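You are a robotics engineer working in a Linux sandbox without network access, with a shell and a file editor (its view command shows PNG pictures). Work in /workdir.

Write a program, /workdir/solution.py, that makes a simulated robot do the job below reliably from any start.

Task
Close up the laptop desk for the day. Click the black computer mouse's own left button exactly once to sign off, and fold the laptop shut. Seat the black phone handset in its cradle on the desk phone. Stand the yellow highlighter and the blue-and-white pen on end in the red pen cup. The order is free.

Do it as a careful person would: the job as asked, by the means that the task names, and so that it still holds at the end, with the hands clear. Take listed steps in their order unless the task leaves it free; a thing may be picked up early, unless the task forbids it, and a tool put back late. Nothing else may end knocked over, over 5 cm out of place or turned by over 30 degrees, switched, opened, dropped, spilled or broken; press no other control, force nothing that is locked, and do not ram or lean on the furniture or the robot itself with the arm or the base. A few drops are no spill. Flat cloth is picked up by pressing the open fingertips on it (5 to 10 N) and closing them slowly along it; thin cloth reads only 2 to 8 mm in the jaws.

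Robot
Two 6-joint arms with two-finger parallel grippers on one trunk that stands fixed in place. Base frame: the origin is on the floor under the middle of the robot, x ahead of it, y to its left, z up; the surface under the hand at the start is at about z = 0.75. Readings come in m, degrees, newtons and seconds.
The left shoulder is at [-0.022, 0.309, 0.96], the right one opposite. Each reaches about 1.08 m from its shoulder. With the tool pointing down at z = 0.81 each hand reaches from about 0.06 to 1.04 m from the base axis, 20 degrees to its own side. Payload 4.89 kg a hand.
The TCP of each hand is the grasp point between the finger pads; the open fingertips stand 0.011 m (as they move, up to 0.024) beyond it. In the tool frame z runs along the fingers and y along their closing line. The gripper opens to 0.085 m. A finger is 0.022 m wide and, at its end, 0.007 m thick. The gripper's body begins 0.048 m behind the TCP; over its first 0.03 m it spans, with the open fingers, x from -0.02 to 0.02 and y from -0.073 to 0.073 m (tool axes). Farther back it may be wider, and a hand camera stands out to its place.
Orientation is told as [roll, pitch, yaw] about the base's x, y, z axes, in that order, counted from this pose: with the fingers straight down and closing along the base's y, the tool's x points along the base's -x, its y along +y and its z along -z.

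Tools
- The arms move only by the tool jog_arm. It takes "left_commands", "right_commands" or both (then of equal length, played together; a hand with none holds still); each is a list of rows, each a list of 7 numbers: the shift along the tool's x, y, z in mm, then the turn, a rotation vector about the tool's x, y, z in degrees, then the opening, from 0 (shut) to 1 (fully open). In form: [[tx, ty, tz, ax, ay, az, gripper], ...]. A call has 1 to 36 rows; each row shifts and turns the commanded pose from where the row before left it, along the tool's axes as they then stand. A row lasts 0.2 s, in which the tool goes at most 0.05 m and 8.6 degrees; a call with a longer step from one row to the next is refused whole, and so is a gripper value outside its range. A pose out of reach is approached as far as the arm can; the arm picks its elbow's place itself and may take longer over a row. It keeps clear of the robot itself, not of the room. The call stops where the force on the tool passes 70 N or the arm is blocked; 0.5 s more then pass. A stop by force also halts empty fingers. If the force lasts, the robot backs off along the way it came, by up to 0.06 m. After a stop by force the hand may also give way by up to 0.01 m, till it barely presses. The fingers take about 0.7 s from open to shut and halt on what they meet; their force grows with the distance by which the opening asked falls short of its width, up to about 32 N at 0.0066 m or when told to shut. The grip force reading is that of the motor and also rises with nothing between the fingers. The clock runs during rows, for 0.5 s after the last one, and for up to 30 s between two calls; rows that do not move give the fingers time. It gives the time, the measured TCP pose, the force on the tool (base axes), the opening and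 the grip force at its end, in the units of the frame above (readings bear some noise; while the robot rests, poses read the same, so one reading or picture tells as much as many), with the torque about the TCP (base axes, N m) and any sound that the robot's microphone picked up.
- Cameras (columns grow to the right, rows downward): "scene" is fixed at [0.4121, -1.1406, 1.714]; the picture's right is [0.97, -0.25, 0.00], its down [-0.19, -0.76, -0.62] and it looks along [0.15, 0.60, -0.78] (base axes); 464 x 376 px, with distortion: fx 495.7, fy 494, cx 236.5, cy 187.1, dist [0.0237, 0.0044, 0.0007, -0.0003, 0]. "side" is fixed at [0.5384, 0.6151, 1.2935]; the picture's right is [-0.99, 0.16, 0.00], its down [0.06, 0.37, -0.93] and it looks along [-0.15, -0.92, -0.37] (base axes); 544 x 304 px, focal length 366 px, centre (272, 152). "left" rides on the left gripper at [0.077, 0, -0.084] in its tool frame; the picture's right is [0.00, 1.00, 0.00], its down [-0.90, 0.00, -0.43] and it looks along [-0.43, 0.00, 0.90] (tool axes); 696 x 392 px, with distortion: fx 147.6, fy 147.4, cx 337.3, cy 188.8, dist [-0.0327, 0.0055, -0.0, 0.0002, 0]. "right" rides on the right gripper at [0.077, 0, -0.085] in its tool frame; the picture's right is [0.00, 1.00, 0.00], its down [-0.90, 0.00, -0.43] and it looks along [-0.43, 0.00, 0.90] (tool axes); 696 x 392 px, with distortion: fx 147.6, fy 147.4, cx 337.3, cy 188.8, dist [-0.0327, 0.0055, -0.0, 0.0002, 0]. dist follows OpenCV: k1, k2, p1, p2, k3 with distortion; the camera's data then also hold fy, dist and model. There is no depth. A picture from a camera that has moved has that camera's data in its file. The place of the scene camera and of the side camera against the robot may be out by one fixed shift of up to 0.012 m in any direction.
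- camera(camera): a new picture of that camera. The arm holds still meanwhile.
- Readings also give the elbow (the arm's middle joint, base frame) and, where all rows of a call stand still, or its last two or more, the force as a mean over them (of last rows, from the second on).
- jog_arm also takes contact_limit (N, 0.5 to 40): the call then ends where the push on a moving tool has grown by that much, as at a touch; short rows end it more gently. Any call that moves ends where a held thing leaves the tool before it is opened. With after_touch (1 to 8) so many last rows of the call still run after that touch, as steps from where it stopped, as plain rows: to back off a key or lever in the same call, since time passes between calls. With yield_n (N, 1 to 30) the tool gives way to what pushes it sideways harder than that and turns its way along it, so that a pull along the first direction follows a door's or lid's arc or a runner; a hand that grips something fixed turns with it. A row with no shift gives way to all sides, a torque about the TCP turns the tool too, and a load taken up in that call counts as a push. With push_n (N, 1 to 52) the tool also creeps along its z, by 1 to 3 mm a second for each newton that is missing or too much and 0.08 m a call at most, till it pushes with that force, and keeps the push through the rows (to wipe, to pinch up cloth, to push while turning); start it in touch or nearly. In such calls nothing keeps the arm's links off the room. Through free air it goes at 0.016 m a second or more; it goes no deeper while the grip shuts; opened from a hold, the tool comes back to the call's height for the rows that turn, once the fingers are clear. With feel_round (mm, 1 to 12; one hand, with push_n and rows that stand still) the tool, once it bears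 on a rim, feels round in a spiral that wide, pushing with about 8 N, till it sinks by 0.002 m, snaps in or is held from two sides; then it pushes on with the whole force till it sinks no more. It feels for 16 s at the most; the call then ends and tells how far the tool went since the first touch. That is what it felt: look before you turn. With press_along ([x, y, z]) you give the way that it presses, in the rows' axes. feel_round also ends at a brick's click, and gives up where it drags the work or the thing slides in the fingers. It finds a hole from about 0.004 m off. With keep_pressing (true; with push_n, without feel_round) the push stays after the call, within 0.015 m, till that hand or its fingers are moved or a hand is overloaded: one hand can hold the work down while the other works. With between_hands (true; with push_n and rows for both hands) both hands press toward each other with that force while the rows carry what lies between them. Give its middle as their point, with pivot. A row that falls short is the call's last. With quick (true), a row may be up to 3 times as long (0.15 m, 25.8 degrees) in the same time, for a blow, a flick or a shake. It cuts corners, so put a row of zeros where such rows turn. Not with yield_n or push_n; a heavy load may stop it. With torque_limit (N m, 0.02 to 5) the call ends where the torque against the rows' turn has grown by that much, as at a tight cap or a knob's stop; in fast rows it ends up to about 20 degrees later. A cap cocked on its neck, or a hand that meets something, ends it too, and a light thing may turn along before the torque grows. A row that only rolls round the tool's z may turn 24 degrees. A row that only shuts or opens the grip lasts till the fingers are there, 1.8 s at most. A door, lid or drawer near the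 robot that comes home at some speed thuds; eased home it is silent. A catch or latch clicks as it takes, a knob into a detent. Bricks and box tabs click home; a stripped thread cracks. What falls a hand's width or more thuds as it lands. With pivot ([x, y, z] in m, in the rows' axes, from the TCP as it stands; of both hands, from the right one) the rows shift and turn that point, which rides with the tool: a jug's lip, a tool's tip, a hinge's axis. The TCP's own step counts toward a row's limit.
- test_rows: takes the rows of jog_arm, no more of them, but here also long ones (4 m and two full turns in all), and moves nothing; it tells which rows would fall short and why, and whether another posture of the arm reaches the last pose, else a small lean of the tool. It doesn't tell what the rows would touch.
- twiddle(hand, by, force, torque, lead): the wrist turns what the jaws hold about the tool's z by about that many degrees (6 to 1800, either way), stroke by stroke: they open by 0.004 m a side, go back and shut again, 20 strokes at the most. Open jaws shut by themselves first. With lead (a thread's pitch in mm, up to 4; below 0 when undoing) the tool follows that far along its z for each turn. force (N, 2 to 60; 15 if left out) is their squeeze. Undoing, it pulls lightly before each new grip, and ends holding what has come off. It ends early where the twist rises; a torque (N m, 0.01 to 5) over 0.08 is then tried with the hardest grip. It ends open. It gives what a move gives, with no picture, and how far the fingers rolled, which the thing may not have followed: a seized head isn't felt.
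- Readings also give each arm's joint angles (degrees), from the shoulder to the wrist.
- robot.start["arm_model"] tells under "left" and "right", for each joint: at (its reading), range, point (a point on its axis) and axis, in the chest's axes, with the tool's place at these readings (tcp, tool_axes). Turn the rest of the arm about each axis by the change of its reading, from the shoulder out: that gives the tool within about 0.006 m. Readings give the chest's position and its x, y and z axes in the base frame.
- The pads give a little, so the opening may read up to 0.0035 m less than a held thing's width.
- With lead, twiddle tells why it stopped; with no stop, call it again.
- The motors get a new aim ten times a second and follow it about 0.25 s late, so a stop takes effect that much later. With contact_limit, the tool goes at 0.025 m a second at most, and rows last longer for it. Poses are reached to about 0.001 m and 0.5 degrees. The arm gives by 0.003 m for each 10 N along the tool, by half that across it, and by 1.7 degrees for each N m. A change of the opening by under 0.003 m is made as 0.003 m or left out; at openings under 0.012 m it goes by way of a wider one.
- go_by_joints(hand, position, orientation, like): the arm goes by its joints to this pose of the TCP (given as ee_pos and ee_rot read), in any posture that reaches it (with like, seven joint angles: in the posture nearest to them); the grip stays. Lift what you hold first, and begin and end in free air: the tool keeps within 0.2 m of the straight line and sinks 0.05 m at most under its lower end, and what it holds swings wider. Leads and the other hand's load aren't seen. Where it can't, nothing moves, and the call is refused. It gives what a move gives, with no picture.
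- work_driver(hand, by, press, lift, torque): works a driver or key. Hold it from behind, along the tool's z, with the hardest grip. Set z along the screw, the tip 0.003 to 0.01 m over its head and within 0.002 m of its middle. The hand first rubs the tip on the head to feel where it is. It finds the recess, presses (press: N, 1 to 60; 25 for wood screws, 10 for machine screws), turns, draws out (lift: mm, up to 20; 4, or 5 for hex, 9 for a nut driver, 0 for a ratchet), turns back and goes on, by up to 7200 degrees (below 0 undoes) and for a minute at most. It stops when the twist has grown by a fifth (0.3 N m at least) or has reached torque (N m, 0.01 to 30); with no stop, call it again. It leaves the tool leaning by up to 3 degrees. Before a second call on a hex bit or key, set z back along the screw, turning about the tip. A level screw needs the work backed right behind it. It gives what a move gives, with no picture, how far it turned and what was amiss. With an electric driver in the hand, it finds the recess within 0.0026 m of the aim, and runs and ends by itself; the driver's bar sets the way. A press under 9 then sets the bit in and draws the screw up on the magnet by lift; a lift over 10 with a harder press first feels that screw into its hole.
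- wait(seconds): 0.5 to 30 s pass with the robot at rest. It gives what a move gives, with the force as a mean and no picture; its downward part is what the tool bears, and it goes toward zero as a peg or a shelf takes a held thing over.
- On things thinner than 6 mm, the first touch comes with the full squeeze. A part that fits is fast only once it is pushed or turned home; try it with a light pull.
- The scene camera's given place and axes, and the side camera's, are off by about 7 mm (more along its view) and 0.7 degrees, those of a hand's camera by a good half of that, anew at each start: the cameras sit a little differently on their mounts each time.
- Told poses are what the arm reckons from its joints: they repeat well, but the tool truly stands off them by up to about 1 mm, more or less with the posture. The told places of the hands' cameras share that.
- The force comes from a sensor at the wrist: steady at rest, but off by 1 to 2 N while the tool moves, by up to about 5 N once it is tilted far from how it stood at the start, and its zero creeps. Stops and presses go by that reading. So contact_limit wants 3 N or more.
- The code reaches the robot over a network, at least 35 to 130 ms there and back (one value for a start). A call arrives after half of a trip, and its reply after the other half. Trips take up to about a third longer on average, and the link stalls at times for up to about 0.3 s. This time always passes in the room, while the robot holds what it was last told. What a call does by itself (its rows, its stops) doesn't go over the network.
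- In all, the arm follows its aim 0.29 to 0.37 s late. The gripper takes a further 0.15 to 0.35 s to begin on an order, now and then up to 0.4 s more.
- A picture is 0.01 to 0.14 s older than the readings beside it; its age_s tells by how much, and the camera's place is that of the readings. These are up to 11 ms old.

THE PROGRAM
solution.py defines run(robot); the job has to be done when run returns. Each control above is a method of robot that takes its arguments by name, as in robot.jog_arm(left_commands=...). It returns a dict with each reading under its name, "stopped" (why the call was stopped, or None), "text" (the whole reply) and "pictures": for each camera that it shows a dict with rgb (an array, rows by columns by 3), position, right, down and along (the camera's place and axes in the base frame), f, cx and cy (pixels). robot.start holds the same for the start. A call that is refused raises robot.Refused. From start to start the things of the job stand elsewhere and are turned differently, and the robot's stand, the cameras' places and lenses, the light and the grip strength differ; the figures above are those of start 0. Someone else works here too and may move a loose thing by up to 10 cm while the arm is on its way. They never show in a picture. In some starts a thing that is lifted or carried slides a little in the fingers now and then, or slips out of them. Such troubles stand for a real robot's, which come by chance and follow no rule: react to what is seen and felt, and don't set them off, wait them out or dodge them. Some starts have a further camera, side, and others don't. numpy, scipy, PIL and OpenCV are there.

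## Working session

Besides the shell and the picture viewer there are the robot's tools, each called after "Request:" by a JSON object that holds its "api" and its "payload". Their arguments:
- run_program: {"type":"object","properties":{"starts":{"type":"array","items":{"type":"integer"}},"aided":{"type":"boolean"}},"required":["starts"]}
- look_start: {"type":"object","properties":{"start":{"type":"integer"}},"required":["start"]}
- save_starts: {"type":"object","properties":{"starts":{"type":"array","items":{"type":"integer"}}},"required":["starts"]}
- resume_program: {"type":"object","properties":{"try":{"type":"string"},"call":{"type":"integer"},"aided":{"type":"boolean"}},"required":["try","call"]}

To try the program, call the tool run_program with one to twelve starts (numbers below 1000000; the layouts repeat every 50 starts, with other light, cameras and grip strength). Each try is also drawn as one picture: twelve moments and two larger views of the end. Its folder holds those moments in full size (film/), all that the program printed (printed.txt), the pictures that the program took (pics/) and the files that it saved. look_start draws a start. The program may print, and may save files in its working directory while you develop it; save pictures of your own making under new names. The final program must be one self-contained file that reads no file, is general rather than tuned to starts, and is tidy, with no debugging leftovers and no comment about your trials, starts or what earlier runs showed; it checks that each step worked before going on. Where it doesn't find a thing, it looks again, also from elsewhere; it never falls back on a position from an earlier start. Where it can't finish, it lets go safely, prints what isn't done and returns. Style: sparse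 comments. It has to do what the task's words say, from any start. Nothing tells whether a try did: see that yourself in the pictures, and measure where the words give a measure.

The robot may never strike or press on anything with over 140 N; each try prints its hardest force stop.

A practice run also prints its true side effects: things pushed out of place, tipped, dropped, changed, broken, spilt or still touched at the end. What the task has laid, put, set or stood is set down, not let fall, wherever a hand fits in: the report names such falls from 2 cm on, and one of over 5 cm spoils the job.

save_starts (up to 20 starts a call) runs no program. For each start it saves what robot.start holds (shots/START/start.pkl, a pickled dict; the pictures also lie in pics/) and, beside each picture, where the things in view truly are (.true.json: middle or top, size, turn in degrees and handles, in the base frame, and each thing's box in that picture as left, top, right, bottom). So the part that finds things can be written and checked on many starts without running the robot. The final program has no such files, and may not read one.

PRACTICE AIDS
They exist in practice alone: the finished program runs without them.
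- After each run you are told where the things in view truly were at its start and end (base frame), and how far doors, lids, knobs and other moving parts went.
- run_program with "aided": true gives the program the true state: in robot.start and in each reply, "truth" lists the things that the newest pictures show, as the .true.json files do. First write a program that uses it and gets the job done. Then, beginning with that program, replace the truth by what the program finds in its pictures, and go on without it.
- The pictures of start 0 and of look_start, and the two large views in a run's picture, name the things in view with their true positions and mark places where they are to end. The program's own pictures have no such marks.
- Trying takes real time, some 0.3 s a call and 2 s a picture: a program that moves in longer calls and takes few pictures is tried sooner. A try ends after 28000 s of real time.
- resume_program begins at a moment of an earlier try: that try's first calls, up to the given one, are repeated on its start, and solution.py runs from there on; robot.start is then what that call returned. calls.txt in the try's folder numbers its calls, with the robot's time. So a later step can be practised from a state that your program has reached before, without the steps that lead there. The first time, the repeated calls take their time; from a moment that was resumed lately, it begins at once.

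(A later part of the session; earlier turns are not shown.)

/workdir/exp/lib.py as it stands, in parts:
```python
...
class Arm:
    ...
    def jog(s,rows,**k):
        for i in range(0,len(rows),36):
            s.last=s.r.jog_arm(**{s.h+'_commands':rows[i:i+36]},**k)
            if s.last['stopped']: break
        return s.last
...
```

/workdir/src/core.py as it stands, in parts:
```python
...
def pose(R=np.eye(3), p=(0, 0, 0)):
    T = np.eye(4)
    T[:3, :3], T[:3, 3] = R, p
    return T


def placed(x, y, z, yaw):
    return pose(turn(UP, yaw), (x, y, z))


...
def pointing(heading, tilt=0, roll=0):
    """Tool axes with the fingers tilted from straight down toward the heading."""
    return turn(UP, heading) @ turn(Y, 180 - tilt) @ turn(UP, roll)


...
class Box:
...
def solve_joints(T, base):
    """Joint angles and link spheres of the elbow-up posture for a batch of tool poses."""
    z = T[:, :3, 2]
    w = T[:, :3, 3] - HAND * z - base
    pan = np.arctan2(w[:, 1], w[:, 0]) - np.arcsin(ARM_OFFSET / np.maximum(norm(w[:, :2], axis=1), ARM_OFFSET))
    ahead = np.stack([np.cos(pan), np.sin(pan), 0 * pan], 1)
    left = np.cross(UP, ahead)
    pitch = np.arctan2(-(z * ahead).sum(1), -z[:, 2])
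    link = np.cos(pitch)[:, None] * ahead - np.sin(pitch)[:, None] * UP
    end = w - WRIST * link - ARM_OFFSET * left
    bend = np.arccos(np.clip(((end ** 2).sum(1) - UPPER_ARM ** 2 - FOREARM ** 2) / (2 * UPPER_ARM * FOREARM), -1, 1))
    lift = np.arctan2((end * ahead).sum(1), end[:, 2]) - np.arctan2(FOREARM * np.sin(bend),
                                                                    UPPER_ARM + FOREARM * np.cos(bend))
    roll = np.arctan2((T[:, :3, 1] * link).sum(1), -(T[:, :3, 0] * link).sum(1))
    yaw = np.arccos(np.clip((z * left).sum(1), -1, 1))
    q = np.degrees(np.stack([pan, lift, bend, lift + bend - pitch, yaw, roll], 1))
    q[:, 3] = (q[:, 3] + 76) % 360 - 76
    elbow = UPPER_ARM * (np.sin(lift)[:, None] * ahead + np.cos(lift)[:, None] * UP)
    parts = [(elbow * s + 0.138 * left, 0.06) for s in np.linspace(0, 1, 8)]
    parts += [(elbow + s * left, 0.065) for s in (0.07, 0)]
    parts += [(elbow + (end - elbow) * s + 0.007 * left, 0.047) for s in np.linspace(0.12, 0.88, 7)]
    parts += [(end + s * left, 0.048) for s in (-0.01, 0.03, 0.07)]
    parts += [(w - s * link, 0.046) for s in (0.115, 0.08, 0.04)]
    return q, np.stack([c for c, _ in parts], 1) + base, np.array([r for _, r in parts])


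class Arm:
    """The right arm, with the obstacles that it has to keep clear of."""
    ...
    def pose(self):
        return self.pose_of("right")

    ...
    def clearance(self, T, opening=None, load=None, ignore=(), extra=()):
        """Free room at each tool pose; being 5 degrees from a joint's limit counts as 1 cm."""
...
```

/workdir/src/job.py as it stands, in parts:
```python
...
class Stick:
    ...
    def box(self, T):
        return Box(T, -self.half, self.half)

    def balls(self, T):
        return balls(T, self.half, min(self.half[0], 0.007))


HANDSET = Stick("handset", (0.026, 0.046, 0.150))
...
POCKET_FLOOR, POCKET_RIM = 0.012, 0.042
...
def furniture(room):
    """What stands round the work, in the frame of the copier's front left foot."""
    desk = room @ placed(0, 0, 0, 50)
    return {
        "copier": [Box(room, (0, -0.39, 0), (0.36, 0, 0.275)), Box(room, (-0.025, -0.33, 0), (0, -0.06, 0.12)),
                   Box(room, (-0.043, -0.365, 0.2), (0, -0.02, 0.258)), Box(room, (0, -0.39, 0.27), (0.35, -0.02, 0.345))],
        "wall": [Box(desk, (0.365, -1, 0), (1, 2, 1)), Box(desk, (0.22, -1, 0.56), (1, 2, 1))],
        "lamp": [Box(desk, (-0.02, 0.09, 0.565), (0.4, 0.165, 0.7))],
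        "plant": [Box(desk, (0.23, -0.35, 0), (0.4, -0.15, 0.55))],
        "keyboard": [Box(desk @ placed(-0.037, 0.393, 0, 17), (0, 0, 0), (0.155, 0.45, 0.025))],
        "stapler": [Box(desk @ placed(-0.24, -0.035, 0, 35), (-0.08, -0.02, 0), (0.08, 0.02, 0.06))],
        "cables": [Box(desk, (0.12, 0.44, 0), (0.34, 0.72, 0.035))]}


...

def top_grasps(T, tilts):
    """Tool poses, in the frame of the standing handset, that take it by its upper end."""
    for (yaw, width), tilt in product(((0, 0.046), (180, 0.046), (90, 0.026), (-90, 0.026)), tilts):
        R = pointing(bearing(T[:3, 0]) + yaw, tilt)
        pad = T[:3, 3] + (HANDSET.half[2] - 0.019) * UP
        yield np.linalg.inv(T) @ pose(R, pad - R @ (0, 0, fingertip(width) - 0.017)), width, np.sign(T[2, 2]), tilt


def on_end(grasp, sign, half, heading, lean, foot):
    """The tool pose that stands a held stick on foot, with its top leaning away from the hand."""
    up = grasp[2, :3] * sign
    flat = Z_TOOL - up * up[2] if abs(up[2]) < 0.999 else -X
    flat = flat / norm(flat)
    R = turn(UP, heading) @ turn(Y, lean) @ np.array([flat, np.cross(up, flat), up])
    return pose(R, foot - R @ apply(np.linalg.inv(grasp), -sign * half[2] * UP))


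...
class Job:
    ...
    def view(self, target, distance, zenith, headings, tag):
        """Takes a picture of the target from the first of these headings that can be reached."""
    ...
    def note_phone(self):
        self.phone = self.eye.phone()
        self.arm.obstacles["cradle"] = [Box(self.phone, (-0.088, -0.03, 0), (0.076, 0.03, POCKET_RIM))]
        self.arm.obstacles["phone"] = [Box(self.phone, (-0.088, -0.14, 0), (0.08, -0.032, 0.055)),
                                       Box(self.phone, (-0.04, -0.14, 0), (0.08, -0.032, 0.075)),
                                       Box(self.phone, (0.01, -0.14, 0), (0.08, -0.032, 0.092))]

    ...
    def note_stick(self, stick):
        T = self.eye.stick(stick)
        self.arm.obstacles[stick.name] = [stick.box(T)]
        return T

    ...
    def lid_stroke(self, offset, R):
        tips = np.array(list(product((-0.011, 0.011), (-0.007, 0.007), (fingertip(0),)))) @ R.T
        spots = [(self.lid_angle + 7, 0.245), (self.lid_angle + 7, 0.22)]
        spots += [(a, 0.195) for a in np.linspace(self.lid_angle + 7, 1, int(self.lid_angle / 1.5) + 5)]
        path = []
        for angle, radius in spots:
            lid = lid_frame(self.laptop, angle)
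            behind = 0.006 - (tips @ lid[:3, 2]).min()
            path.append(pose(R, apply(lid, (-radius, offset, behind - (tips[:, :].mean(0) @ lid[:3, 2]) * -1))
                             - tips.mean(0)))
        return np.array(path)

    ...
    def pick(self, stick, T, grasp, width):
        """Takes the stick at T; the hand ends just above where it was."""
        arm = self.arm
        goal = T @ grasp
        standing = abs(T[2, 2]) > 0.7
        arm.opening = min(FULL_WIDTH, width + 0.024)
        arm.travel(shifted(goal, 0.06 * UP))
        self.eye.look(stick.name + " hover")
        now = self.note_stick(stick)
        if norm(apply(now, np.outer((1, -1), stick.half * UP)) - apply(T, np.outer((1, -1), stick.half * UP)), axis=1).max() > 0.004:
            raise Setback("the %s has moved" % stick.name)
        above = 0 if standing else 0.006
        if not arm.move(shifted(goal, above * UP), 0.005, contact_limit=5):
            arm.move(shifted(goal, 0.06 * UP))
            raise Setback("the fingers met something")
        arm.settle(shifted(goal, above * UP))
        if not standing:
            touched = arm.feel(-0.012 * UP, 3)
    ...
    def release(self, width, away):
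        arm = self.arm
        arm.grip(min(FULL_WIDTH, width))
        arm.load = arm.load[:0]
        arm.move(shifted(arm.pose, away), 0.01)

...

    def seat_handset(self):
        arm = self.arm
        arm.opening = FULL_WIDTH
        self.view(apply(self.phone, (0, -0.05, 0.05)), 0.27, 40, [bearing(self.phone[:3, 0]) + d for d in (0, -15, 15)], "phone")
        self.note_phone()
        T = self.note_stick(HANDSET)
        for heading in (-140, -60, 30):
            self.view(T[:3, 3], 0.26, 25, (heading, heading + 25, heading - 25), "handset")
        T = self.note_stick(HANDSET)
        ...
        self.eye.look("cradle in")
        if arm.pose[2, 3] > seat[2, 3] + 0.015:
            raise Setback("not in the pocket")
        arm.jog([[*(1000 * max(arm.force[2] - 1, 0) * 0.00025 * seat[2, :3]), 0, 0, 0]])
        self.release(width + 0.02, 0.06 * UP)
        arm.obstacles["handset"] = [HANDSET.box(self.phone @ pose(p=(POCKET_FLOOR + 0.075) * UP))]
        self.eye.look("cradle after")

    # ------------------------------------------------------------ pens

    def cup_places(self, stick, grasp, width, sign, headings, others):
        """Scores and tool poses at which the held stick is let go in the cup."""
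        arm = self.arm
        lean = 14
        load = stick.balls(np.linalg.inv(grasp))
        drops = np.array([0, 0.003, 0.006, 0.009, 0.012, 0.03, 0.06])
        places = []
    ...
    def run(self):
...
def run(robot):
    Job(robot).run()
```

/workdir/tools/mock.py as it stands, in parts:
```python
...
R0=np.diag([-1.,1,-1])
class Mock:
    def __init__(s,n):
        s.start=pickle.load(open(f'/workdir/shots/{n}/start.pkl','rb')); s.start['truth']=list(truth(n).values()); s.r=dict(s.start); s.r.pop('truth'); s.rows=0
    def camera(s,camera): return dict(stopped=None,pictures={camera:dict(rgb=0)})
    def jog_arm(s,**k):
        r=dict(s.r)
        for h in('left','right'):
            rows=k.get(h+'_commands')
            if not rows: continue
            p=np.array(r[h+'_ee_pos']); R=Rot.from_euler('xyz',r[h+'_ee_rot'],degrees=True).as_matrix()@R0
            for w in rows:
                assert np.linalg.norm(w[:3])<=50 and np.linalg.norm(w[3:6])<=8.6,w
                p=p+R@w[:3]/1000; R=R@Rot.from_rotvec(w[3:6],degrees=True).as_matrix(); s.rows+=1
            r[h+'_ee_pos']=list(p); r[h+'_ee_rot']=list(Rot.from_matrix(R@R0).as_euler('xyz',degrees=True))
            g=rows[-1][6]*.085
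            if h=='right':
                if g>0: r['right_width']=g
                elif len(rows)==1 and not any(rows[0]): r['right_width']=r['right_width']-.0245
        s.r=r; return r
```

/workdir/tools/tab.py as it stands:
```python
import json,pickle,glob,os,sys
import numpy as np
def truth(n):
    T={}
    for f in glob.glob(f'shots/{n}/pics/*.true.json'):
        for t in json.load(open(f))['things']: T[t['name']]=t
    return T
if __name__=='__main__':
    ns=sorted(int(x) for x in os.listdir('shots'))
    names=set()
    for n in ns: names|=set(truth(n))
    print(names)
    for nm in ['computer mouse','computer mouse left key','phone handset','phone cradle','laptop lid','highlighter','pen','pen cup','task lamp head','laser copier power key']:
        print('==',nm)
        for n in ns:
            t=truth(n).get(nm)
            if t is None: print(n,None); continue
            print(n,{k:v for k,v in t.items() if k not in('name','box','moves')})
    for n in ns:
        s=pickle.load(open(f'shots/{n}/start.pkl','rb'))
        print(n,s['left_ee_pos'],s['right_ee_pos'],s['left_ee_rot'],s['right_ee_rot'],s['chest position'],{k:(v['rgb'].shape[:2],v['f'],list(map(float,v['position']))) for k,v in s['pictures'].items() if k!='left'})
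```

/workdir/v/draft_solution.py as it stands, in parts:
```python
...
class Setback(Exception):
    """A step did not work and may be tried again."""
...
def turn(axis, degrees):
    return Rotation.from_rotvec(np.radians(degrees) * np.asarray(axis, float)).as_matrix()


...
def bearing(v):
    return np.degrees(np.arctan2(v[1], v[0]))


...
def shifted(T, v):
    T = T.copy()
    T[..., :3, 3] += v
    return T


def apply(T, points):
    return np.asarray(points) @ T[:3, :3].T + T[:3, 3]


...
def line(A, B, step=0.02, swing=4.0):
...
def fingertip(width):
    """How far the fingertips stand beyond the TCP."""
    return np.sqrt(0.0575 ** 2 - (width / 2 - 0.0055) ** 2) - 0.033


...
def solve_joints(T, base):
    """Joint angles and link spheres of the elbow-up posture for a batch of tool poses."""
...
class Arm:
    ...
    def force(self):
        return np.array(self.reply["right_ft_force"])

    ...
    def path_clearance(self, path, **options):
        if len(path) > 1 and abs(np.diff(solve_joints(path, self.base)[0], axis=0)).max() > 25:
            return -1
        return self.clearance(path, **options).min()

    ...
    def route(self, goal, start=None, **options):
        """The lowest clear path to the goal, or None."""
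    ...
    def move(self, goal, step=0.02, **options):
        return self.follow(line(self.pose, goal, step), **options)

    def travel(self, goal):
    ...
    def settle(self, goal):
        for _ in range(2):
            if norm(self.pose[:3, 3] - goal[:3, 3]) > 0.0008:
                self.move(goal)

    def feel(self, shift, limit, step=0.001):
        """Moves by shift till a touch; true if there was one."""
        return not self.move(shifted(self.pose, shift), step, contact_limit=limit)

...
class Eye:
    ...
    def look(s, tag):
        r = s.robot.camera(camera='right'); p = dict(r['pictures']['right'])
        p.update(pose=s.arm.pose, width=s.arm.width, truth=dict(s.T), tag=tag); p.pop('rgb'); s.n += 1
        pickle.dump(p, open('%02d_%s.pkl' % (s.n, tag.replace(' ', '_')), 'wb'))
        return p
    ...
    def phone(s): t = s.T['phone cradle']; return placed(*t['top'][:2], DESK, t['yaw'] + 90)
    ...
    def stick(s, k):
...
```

```bash
cd /workdir
python3 - <<'E'
import re
s=open('src/core.py').read()
s=s.replace("parts += [(end + s * left, 0.048) for s in (-0.01, 0.03, 0.07)]","parts += [(end + s * left, 0.041) for s in (-0.02, 0.01, 0.045)]")
s=s.replace("parts += [(elbow + (end - elbow) * s + 0.007 * left, 0.047) for s in np.linspace(0.12, 0.88, 7)]","parts += [(elbow + (end - elbow) * s + 0.007 * left, 0.05 - 0.01 * s) for s in np.linspace(0.12, 0.88, 7)]")
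s=s.replace("parts += [(w - s * link, 0.046) for s in (0.115, 0.08, 0.04)]","parts += [(w - s * link + t * left, 0.044) for s, t in ((0.1, -0.05), (0.1, -0.015), (0.1, 0.02), (0.05, 0), (-0.015, 0))]")
open('src/core.py','w').write(s)
s=open('src/job.py').read()
a=s.index('        "copier": [');b=s.index('        "wall": [')
s=s[:a]+'''        "copier": [Box(room, (0, -0.39, 0), (0.36, 0, 0.275)), Box(room, (0.003, -0.39, 0), (0.36, -0.007, 0.288)),
                   Box(room, (-0.025, -0.33, 0), (0, -0.06, 0.12)), Box(room, (-0.043, -0.365, 0.2), (0, -0.02, 0.265)),
                   Box(room, (0.012, -0.39, 0.27), (0.35, -0.053, 0.34))],
'''+s[b:]
open('src/job.py','w').write(s)
E
cat > build.sh <<'E'
#!/bin/sh
cd /workdir; cat src/core.py src/${1:-vision}.py src/job.py > solution.py
E
chmod +x build.sh; ./build.sh fake_eye; cat > v/t2.py <<'E'
import sys,os,time,re; sys.path.insert(0,'tools'); sys.path.insert(0,'.')
from mock import *
from solution import *
a=Arm(Mock(0)); room=placed(.839,-.854,.75,-50)@placed(-0.185, -0.141, 0, 0)
a.obstacles={'c':furniture(room)['copier']}; a.opening=0
L=open('runs/007_start0/printed.txt').read().split('\n')
for i,l in enumerate(L):
    if l.startswith('PROBE'):
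        m=re.findall(r'\[([^\]]*)\]',L[i-1]); p=np.array(m[0].split(),float)+np.array(m[1].split(),float)/1000
        print(l[:22],a.clearance([pose(pointing(-50,45),p)]).round(4))
print(a.clearance([pose(pointing(-50,t),(.837,-.852,z)) for t,z in((20,.929),(30,.926),(40,.948))]))
E
python3 v/t2.py
```

```text
PROBE -0.22 -0.16 1 [- [0.0001]
PROBE -0.22 -0.145 1 [ [-0.0003]
PROBE -0.22 -0.13 1 [- [-0.0038]
PROBE -0.22 -0.115 1 [ [-0.0049]
PROBE -0.22 -0.1 1 [-0 [-0.0034]
PROBE -0.18 -0.16 1 [- [-0.0015]
PROBE -0.18 -0.145 1 [ [-0.0112]
PROBE -0.18 -0.13 1 [- [-0.0003]
PROBE -0.18 -0.115 1 [ [-0.0067]
PROBE -0.18 -0.1 1 [-0 [-0.0135]
PROBE -0.15 -0.16 1 [- [-0.0008]
PROBE -0.15 -0.145 1 [ [-0.0052]
PROBE -0.15 -0.13 1 [- [0.0011]
PROBE -0.15 -0.115 1 [ [-0.0029]
PROBE -0.15 -0.1 1 [-0 [-0.0055]
PROBE -0.12 -0.16 1 [- [-0.0024]
PROBE -0.12 -0.145 1 [ [0.0009]
PROBE -0.12 -0.13 1 [- [0.0016]
PROBE -0.12 -0.115 1 [ [-0.0039]
PROBE -0.12 -0.1 1 [-0 [-0.0034]
PROBE -0.09 -0.16 1 [- [0.006]
PROBE -0.09 -0.145 1 [ [-0.0106]
PROBE -0.09 -0.13 1 [- [-0.0009]
PROBE -0.09 -0.115 1 [ [-0.0052]
PROBE -0.09 -0.1 1 [-0 [0.0007]
[-0.00131292 -0.01794042 -0.00838279]
```

```bash
cd /workdir && python3 - <<'E'
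s=open('src/job.py').read()
a=s.index('def top_grasps');b=s.index('def on_end')
s=s[:a]+'''def top_grasp(tilt):
    """The tool pose, in the frame of the standing handset, that takes its upper end by the narrow sides."""
    R = pointing(0, tilt)
    return pose(R, (HANDSET.half[2] - 0.018) * UP - R @ (0, 0, fingertip(0.046) - 0.017))


def leaning(foot, side, back):
    R = turn(X, -side) @ turn(Y, -back)
    return pose(R, foot + HANDSET.half[2] * R[:, 2])


'''+s[b:]
a=s.index('    def seat_handset');b=s.index('    # ------------------------------------------------------------ pens')
s=s[:a]+'''    def cradle_way(self, grasp):
        """The best score, entry pose and seat pose; the handset may lean a little to keep the wrist off the copier."""
        ways = list(product((0, 2, 4, 6), (0, 2), (0, 0.005, 0.01), (0, 3, 6)))
        entries, seats = [], []
        for side, back, drop, more in ways:
            foot = POCKET_FLOOR + drop + 0.0003 * side
            offset = np.tan(np.radians((back, -side, 0))) * (POCKET_RIM - foot) / 2
            seats.append(self.phone @ leaning(offset + foot * UP, side, back) @ grasp)
            entries.append(self.phone @ leaning((POCKET_RIM + 0.009) * UP, side, back + more) @ grasp)
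        rooms = self.arm.clearance(entries + seats, 0.062, np.zeros((0, 4)), ("handset",)).reshape(2, -1).min(0)
        scores = np.minimum(rooms, 0.022) - np.array(ways) @ (0.001, 0.001, 0.6, 0.0005)
        best = np.argmax(np.where(rooms > 0.004, scores, -1))
        return scores[best] if rooms[best] > 0.004 else -1, entries[best], seats[best], (ways[best], rooms[best].round(4))

    def seat_handset(self):
        arm = self.arm
        arm.opening = FULL_WIDTH
        self.view(apply(self.phone, (0, -0.05, 0.05)), 0.27, 40, [bearing(self.phone[:3, 0]) + d for d in (0, -15, 15)], "phone")
        self.note_phone()
        T = self.note_stick(HANDSET)
        for heading in (-140, -60, 30):
            self.view(T[:3, 3], 0.26, 25, (heading, heading + 25, heading - 25), "handset")
        T = self.note_stick(HANDSET)
        options, width = [], 0.046
        for tilt in range(0, 29, 4):
            grasp = top_grasp(tilt)
            score, entry, seat, info = self.cradle_way(grasp)
            for flip in (0, 180):
                H = T @ pose(turn(UP, flip))
                room = arm.path_clearance(line(H @ grasp, shifted(H @ grasp, 0.06 * UP)), opening=width + 0.024, ignore=("handset",))
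                swing = abs(np.diff(solve_joints(np.array([H @ grasp, seat]), arm.base)[0], axis=0)).max()
                if room > 0.008 and score > -1:
                    options.append((score + 0.5 * min(room, 0.025) - 0.00002 * swing, H, grasp, entry, (tilt, info, room)))
        for _, H, grasp, entry, info in sorted(options, key=lambda o: -o[0]):
            load = HANDSET.balls(np.linalg.inv(grasp))
            if arm.route(shifted(entry, -0.05 * self.phone[:3, 0] + 0.006 * UP), shifted(H @ grasp, 0.06 * UP), opening=width, load=load, ignore=("handset",)) is not None:
                break
        else:
            raise Setback("no grasp leads to the cradle")
        print("handset", info)
        grasp = self.pick(HANDSET, H, grasp, width)
        _, entry, seat, info = self.cradle_way(grasp)
        arm.travel(shifted(entry, 0.006 * UP - 0.05 * self.phone[:3, 0]))
        self.eye.look("cradle before")
        arm.move(entry)
        arm.settle(entry)
        self.eye.look("cradle over")
        touched = not arm.move(seat, 0.0015, contact_limit=4) or arm.feel(-0.003 * UP, 4)
        print("seat", touched, arm.force, (arm.pose[:3, 3] - seat[:3, 3]).round(4), arm.reply["stopped"])
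        self.eye.look("cradle in")
        if arm.pose[2, 3] > seat[2, 3] + 0.015:
            raise Setback("not in the pocket")
        arm.jog([[*(1000 * max(arm.force[2] - 1, 0) * 0.00025 * seat[2, :3]), 0, 0, 0]])
        self.release(width + 0.016, 0.03 * UP - 0.03 * self.phone[:3, 0])
        arm.obstacles["handset"] = [HANDSET.box(self.phone @ pose(p=(POCKET_FLOOR + 0.075) * UP))]
        self.eye.look("cradle after")

'''+s[b:]
s=s.replace('''        if norm(apply(now, np.outer((1, -1), stick.half * UP)) - apply(T, np.outer((1, -1), stick.half * UP)), axis=1).max() > 0.004:''','''        if norm(now[:3, 3] - T[:3, 3]) > 0.004 or abs(now[:3, 1] @ T[:3, 1]) < 0.995:''')
s=s.replace('''            behind = 0.006 - (tips @ lid[:3, 2]).min()
            path.append(pose(R, apply(lid, (-radius, offset, behind - (tips[:, :].mean(0) @ lid[:3, 2]) * -1))
                             - tips.mean(0)))''','''            behind = 0.006 - ((tips - tips.mean(0)) @ lid[:3, 2]).min()
            path.append(pose(R, apply(lid, (-radius, offset, behind)) - tips.mean(0)))''')
open('src/job.py','w').write(s)
s=open('tools/mock.py').read()
s=s.replace("        s.r=r; return r","""        if k.get('contact_limit')==30:
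            r['truth']=[dict(t,now=0) for t in s.start['truth'] if t['name']=='laptop lid']
        s.r=r; return r""")
open('tools/mock.py','w').write(s)
E
./build.sh fake_eye; cat > tools/mockrun.py <<'E'
import sys,os,time; sys.path.insert(0,'tools'); sys.path.insert(0,'.')
from mock import *; import solution as S
ms=[Mock(int(n)) for n in sys.argv[1:]]
os.makedirs('/tmp/w',exist_ok=True); os.chdir('/tmp/w')
for n,m in zip(sys.argv[1:],ms):
    t=time.time(); print('== start',n); S.run(m); print('rows',m.rows,'cpu',time.time()-t)
E
python3 tools/mockrun.py 0 1 2 3 36 | grep -vE "^(mouse|lid|touch|grip|cup)"
```

```text
== start 0
left_ee_pos: [0.4717, -0.0516, 1.1569]
left_ee_rot: [0.0, 0.0, 0.0]
left_ft_force: [0.0, 0.0, 0.0]
left_torque: [0.0, 0.0, 0.0]
left_width: 0.0851
left_finger_force: 0.1
left_joint angles: [36.5, 16.5, 0.0, 68.9, 85.4, 90.0, 36.5]
left_elbow: [0.1531, 0.343, 1.368]
right_ee_pos: [0.4933, -0.5416, 1.1311]
right_ee_rot: [-0.1, -0.2, -0.1]
right_ft_force: [0.0, 0.0, 0.0]
right_torque: [0.0,
handset (4, ((4, 0, 0, 0), np.float64(0.0234)), np.float64(0.053315750413753624))
seat False [0. 0. 0.] [-0.    -0.    -0.003] None
highlighter tilt 60 sign 1 drop 0.0 heading 300 22
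pen tilt 40 sign 1 drop 0.006 heading 120 10
rows 690 cpu 3.008495330810547
== start 1
left_ee_pos: [0.3853, -0.0502, 1.2093]
left_ee_rot: [0.0, 0.0, 0.0]
left_ft_force: [0.0, 0.0, 0.0]
left_torque: [0.0, 0.0, 0.0]
left_width: 0.0853
left_finger_force: 0.1
left_joint angles: [41.8, 9.5, 0.0, 69.9, 79.4, 90.0, 41.8]
left_elbow: [0.1081, 0.3682, 1.3788]
right_ee_pos: [0.3389, -0.5109, 1.1508]
right_ee_rot: [-0.1, -0.1, 0.0]
right_ft_force: [0.0, 0.0, 0.0]
right_torque: [0.0,
handset (16, ((6, 0, 0, 0), np.float64(0.0166)), np.float64(0.035913769492087626))
seat False [0. 0. 0.] [-0.     0.    -0.003] None
highlighter tilt 60 sign 1 drop 0.0 heading 260 20
pen tilt 20 sign 1 drop 0.006 heading 100 12
rows 680 cpu 4.224638938903809
== start 2Traceback (most recent call last):
  File "/workdir/tools/mockrun.py", line 6, in <module>
    t=time.time(); print('== start',n); S.run(m); print('rows',m.rows,'cpu',time.time()-t)
                                        ~~~~~^^^
  File "/workdir/solution.py", line 720, in run
    Job(robot).run()
    ~~~~~~~~~~~~~~^^
  File "/workdir/solution.py", line 698, in run
    self.survey()
    ~~~~~~~~~~~^^
  File "/workdir/solution.py", line 431, in survey
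    self.note_mouse()
    ~~~~~~~~~~~~~~~^^
  File "/workdir/solution.py", line 460, in note_mouse
    self.mouse = self.eye.mouse()
                 ~~~~~~~~~~~~~~^^
  File "/workdir/solution.py", line 318, in mouse
    l, r = (np.array(s.T['computer mouse %s key' % k]['centre']) for k in ('left', 'right'))
    ^^^^
  File "/workdir/solution.py", line 318, in <genexpr>
    l, r = (np.array(s.T['computer mouse %s key' % k]['centre']) for k in ('left', 'right'))
                     ~~~^^^^^^^^^^^^^^^^^^^^^^^^^^^^^
KeyError: 'computer mouse right key'
```

```bash
cd /workdir && python3 - <<'E'
s=open('tools/mock.py').read()
s=s.replace("s.start['truth']=list(truth(n).values());","s.start['truth']=list(full(n).values()); s.start['text']='';")
s=s.replace("class Mock:","""def full(n):
    T,Z=truth(n),truth(0); d=np.subtract(T['phone cradle']['top'],Z['phone cradle']['top'])
    for k,t in Z.items():
        if k not in T: T[k]={a:(list(np.add(b,d)) if a in('centre','pivot') else b) for a,b in t.items()}
    return T
class Mock:""")
open('tools/mock.py','w').write(s)
E
python3 tools/mockrun.py $(seq 2 39) | grep -vE "^(mouse|lid|touch|grip|cup|seat)" | paste -sd' ' | sed 's/== /\n/g; s/np.float64//g' | cut -c1-250
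```

```text
start 2 handset (0, ((4, 0, 0, 0), (0.0259)), (0.08993219040072956)) highlighter tilt 60 sign 1 drop 0.0 heading 280 18 pen tilt 20 sign 1 drop 0.006 heading 120 13 rows 691 cpu 3.3860344886779785 
start 3 handset (0, ((4, 0, 0, 0), (0.0259)), (0.0742030451909436)) highlighter tilt 60 sign 1 drop 0.0 heading 320 30 pen tilt 40 sign 1 drop 0.006 heading 120 12 rows 688 cpu 3.1502959728240967 
start 4 handset (0, ((4, 0, 0, 0), (0.026)), (0.07245094424423144)) highlighter tilt 60 sign 1 drop 0.0 heading 300 24 pen tilt 40 sign 1 drop 0.006 heading 120 18 rows 686 cpu 3.0891990661621094 
start 5 handset (0, ((4, 0, 0, 0), (0.0261)), (0.05457769487504858)) highlighter tilt 60 sign 1 drop 0.0 heading 100 34 pen tilt 40 sign 1 drop 0.006 heading 300 10 rows 693 cpu 3.2733685970306396 
start 6 handset (4, ((4, 0, 0, 0), (0.0233)), (0.0816238031174595)) highlighter tilt 60 sign 1 drop 0.0 heading 320 28 pen tilt 40 sign 1 drop 0.006 heading 120 11 rows 687 cpu 2.965527057647705 
start 7 handset (16, ((6, 0, 0, 0), (0.0166)), (0.05984958497864653)) highlighter tilt 60 sign 1 drop 0.0 heading 280 22 pen tilt 40 sign 1 drop 0.006 heading 120 18 rows 693 cpu 3.9164724349975586 
start 8 handset (16, ((6, 0, 0, 0), (0.0166)), (0.07437383776465617)) highlighter tilt 60 sign 1 drop 0.0 heading 260 20 pen tilt 30 sign 1 drop 0.006 heading 100 13 rows 695 cpu 3.4597363471984863 
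start 9 handset (0, ((4, 0, 0, 0), (0.0261)), (0.07164144638641316)) highlighter tilt 60 sign 1 drop 0.0 heading 300 21 pen tilt 40 sign 1 drop 0.006 heading 140 19 rows 678 cpu 3.283668041229248 
start 10 handset (4, ((4, 0, 0, 0), (0.0234)), (0.07383155146050427)) highlighter tilt 60 sign 1 drop 0.0 heading 220 12 SETBACK no grasp leads to the cup SETBACK no grasp leads to the cup rows 656 cpu 3.4610636234283447 
start 11 handset (4, ((4, 0, 0, 0), (0.0233)), (0.08479990322469635)) highlighter tilt 60 sign 1 drop 0.0 heading 100 33 pen tilt 40 sign 1 drop 0.006 heading 300 20 rows 707 cpu 3.69979190826416 
start 12 handset (16, ((6, 0, 0, 0), (0.0166)), (0.024050817257115976)) highlighter tilt 60 sign 1 drop 0.0 heading 320 32 pen tilt 40 sign 1 drop 0.006 heading 120 11 rows 680 cpu 3.1185355186462402 
start 13 handset (0, ((4, 0, 0, 0), (0.0259)), (0.07682785121416974)) highlighter tilt 60 sign 1 drop 0.0 heading 320 30 pen tilt 40 sign 1 drop 0.006 heading 120 12 rows 678 cpu 3.0738556385040283 
start 14 handset (12, ((6, 0, 0, 0), (0.0203)), (0.02655669645334774)) highlighter tilt 60 sign 1 drop 0.0 heading 280 21 pen tilt 40 sign 1 drop 0.006 heading 120 18 rows 694 cpu 3.745241165161133 
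start 15 handset (0, ((4, 0, 0, 0), (0.0259)), (0.08767332366924308)) highlighter tilt 60 sign 1 drop 0.0 heading 320 28 pen tilt 40 sign 1 drop 0.006 heading 120 16 rows 677 cpu 3.5359690189361572 
start 16 handset (24, ((6, 0, 0.01, 0), (0.0132)), (0.009094894047566478)) highlighter tilt 60 sign 1 drop 0.0 heading 280 19 pen tilt 30 sign 1 drop 0.006 heading 120 16 rows 702 cpu 3.549567937850952 
start 17 handset (16, ((6, 0, 0, 0), (0.0166)), (0.0761459549047925)) highlighter tilt 60 sign 1 drop 0.0 heading 300 22 pen tilt 40 sign 1 drop 0.006 heading 120 22 rows 694 cpu 3.1311450004577637 
start 18 handset (4, ((4, 0, 0, 0), (0.0234)), (0.07253670882231465)) highlighter tilt 60 sign 1 drop 0.0 heading 320 28 pen tilt 40 sign 1 drop 0.006 heading 120 11 rows 688 cpu 3.460703134536743 
start 19 handset (4, ((4, 0, 0, 0), (0.0234)), (0.07931174555366573)) highlighter tilt 60 sign 1 drop 0.0 heading 260 18 pen tilt 40 sign 1 drop 0.009 heading 120 12 rows 693 cpu 3.3025946617126465 
start 20 handset (16, ((6, 0, 0, 0), (0.0166)), (0.08401263263467303)) highlighter tilt 60 sign 1 drop 0.0 heading 320 28 pen tilt 40 sign 1 drop 0.006 heading 120 12 rows 669 cpu 2.9323861598968506 
start 21 handset (12, ((6, 0, 0, 0), (0.0222)), (0.024175155394863534)) highlighter tilt 60 sign 1 drop 0.0 heading 260 18 pen tilt 20 sign 1 drop 0.006 heading 100 12 rows 703 cpu 5.879286289215088 
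start 22 handset (16, ((6, 0, 0, 0), (0.0166)), (0.0600220028918346)) highlighter tilt 60 sign 1 drop 0.0 heading 100 32 pen tilt 40 sign 1 drop 0.006 heading 300 13 rows 697 cpu 3.258338451385498 
start 23 handset (16, ((6, 0, 0, 0), (0.0166)), (0.08236027492006262)) highlighter tilt 60 sign 1 drop 0.0 heading 60 32 pen tilt 40 sign 1 drop 0.006 heading 260 14 rows 687 cpu 3.147792339324951 
start 24 handset (0, ((4, 0, 0, 0), (0.0259)), (0.06954175117125412)) highlighter tilt 60 sign 1 drop 0.0 heading 320 27 pen tilt 40 sign 1 drop 0.006 heading 120 18 rows 701 cpu 3.2604753971099854 
start 25 handset (16, ((6, 0, 0, 0), (0.0166)), (0.0746027165321228)) highlighter tilt 60 sign 1 drop 0.0 heading 300 24 pen tilt 40 sign 1 drop 0.006 heading 100 19 rows 691 cpu 3.136662244796753 
start 26 handset (0, ((4, 0, 0, 0), (0.026)), (0.08155763716351118)) highlighter tilt 60 sign 1 drop 0.0 heading 300 22 pen tilt 40 sign 1 drop 0.006 heading 120 18 rows 702 cpu 4.03068208694458 
start 27 handset (0, ((4, 0, 0, 0), (0.026)), (0.08394549641909617)) highlighter tilt 60 sign 1 drop 0.0 heading 300 21 pen tilt 40 sign 1 drop 0.006 heading 120 22 rows 684 cpu 4.840071439743042 
start 28 handset (0, ((4, 0, 0, 0), (0.0259)), (0.08698427505144796)) highlighter tilt 60 sign 1 drop 0.0 heading 280 18 pen tilt 20 sign 1 drop 0.006 heading 120 12 rows 676 cpu 4.74748969078064 
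start 29 handset (0, ((4, 0, 0, 0), (0.0261)), (0.04251590060593988)) highlighter tilt 60 sign 1 drop 0.0 heading 320 28 pen tilt 40 sign 1 drop 0.006 heading 120 14 rows 689 cpu 5.279721021652222 
start 30 handset (8, ((6, 0, 0, 0), (0.0256)), (0.025030067157889378)) highlighter tilt 60 sign 1 drop 0.0 heading 80 33 pen tilt 40 sign 1 drop 0.006 heading 280 12 rows 703 cpu 3.9094955921173096 
start 31 handset (4, ((4, 0, 0, 0), (0.0234)), (0.08714594680146837)) highlighter tilt 60 sign 1 drop 0.0 heading 240 16 pen tilt 40 sign 1 drop 0.009 heading 100 1 rows 694 cpu 3.5068249702453613 
start 32 handset (4, ((4, 0, 0, 0), (0.0233)), (0.05950926280552392)) highlighter tilt 60 sign 1 drop 0.0 heading 260 17 pen tilt 40 sign 1 drop 0.009 heading 120 12 rows 686 cpu 4.354780912399292 
start 33 handset (0, ((4, 0, 0, 0), (0.026)), (0.08558508947308664)) highlighter tilt 60 sign 1 drop 0.0 heading 100 34 pen tilt 40 sign 1 drop 0.006 heading 300 10 rows 698 cpu 3.200021505355835 
start 34 handset (0, ((4, 0, 0, 0), (0.0261)), (0.0899321904007295)) highlighter tilt 60 sign 1 drop 0.0 heading 320 30 pen tilt 40 sign 1 drop 0.006 heading 120 12 rows 679 cpu 4.0406012535095215 
start 35 handset (4, ((4, 0, 0, 0), (0.0233)), (0.07446981917693166)) highlighter tilt 60 sign 1 drop 0.0 heading 320 28 pen tilt 40 sign 1 drop 0.006 heading 120 11 rows 686 cpu 3.730923652648926 
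start 36 handset (24, ((6, 0, 0.005, 3), (0.0081)), (0.03141935586418747)) highlighter tilt 60 sign 1 drop 0.0 heading 300 30 pen tilt 40 sign 1 drop 0.006 heading 100 24 rows 673 cpu 3.603189468383789 
start 37 handset (16, ((6, 0, 0, 0), (0.0166)), (0.08241377240785562)) highlighter tilt 60 sign 1 drop 0.0 heading 320 30 pen tilt 40 sign 1 drop 0.006 heading 120 13 rows 679 cpu 4.058979749679565 
start 38 handset (4, ((4, 0, 0, 0), (0.0234)), (0.0697165078675221)) highlighter tilt 60 sign 1 drop 0.0 heading 280 19 pen tilt 40 sign 1 drop 0.006 heading 120 12 rows 683 cpu 3.027374505996704 
start 39 handset (16, ((6, 0, 0, 0), (0.0166)), (0.07547231173325296)) highlighter tilt 60 sign 1 drop 0.0 heading 300 28 pen tilt 40 sign 1 drop 0.006 heading 100 24 rows 680 cpu 3.2361512184143066
```

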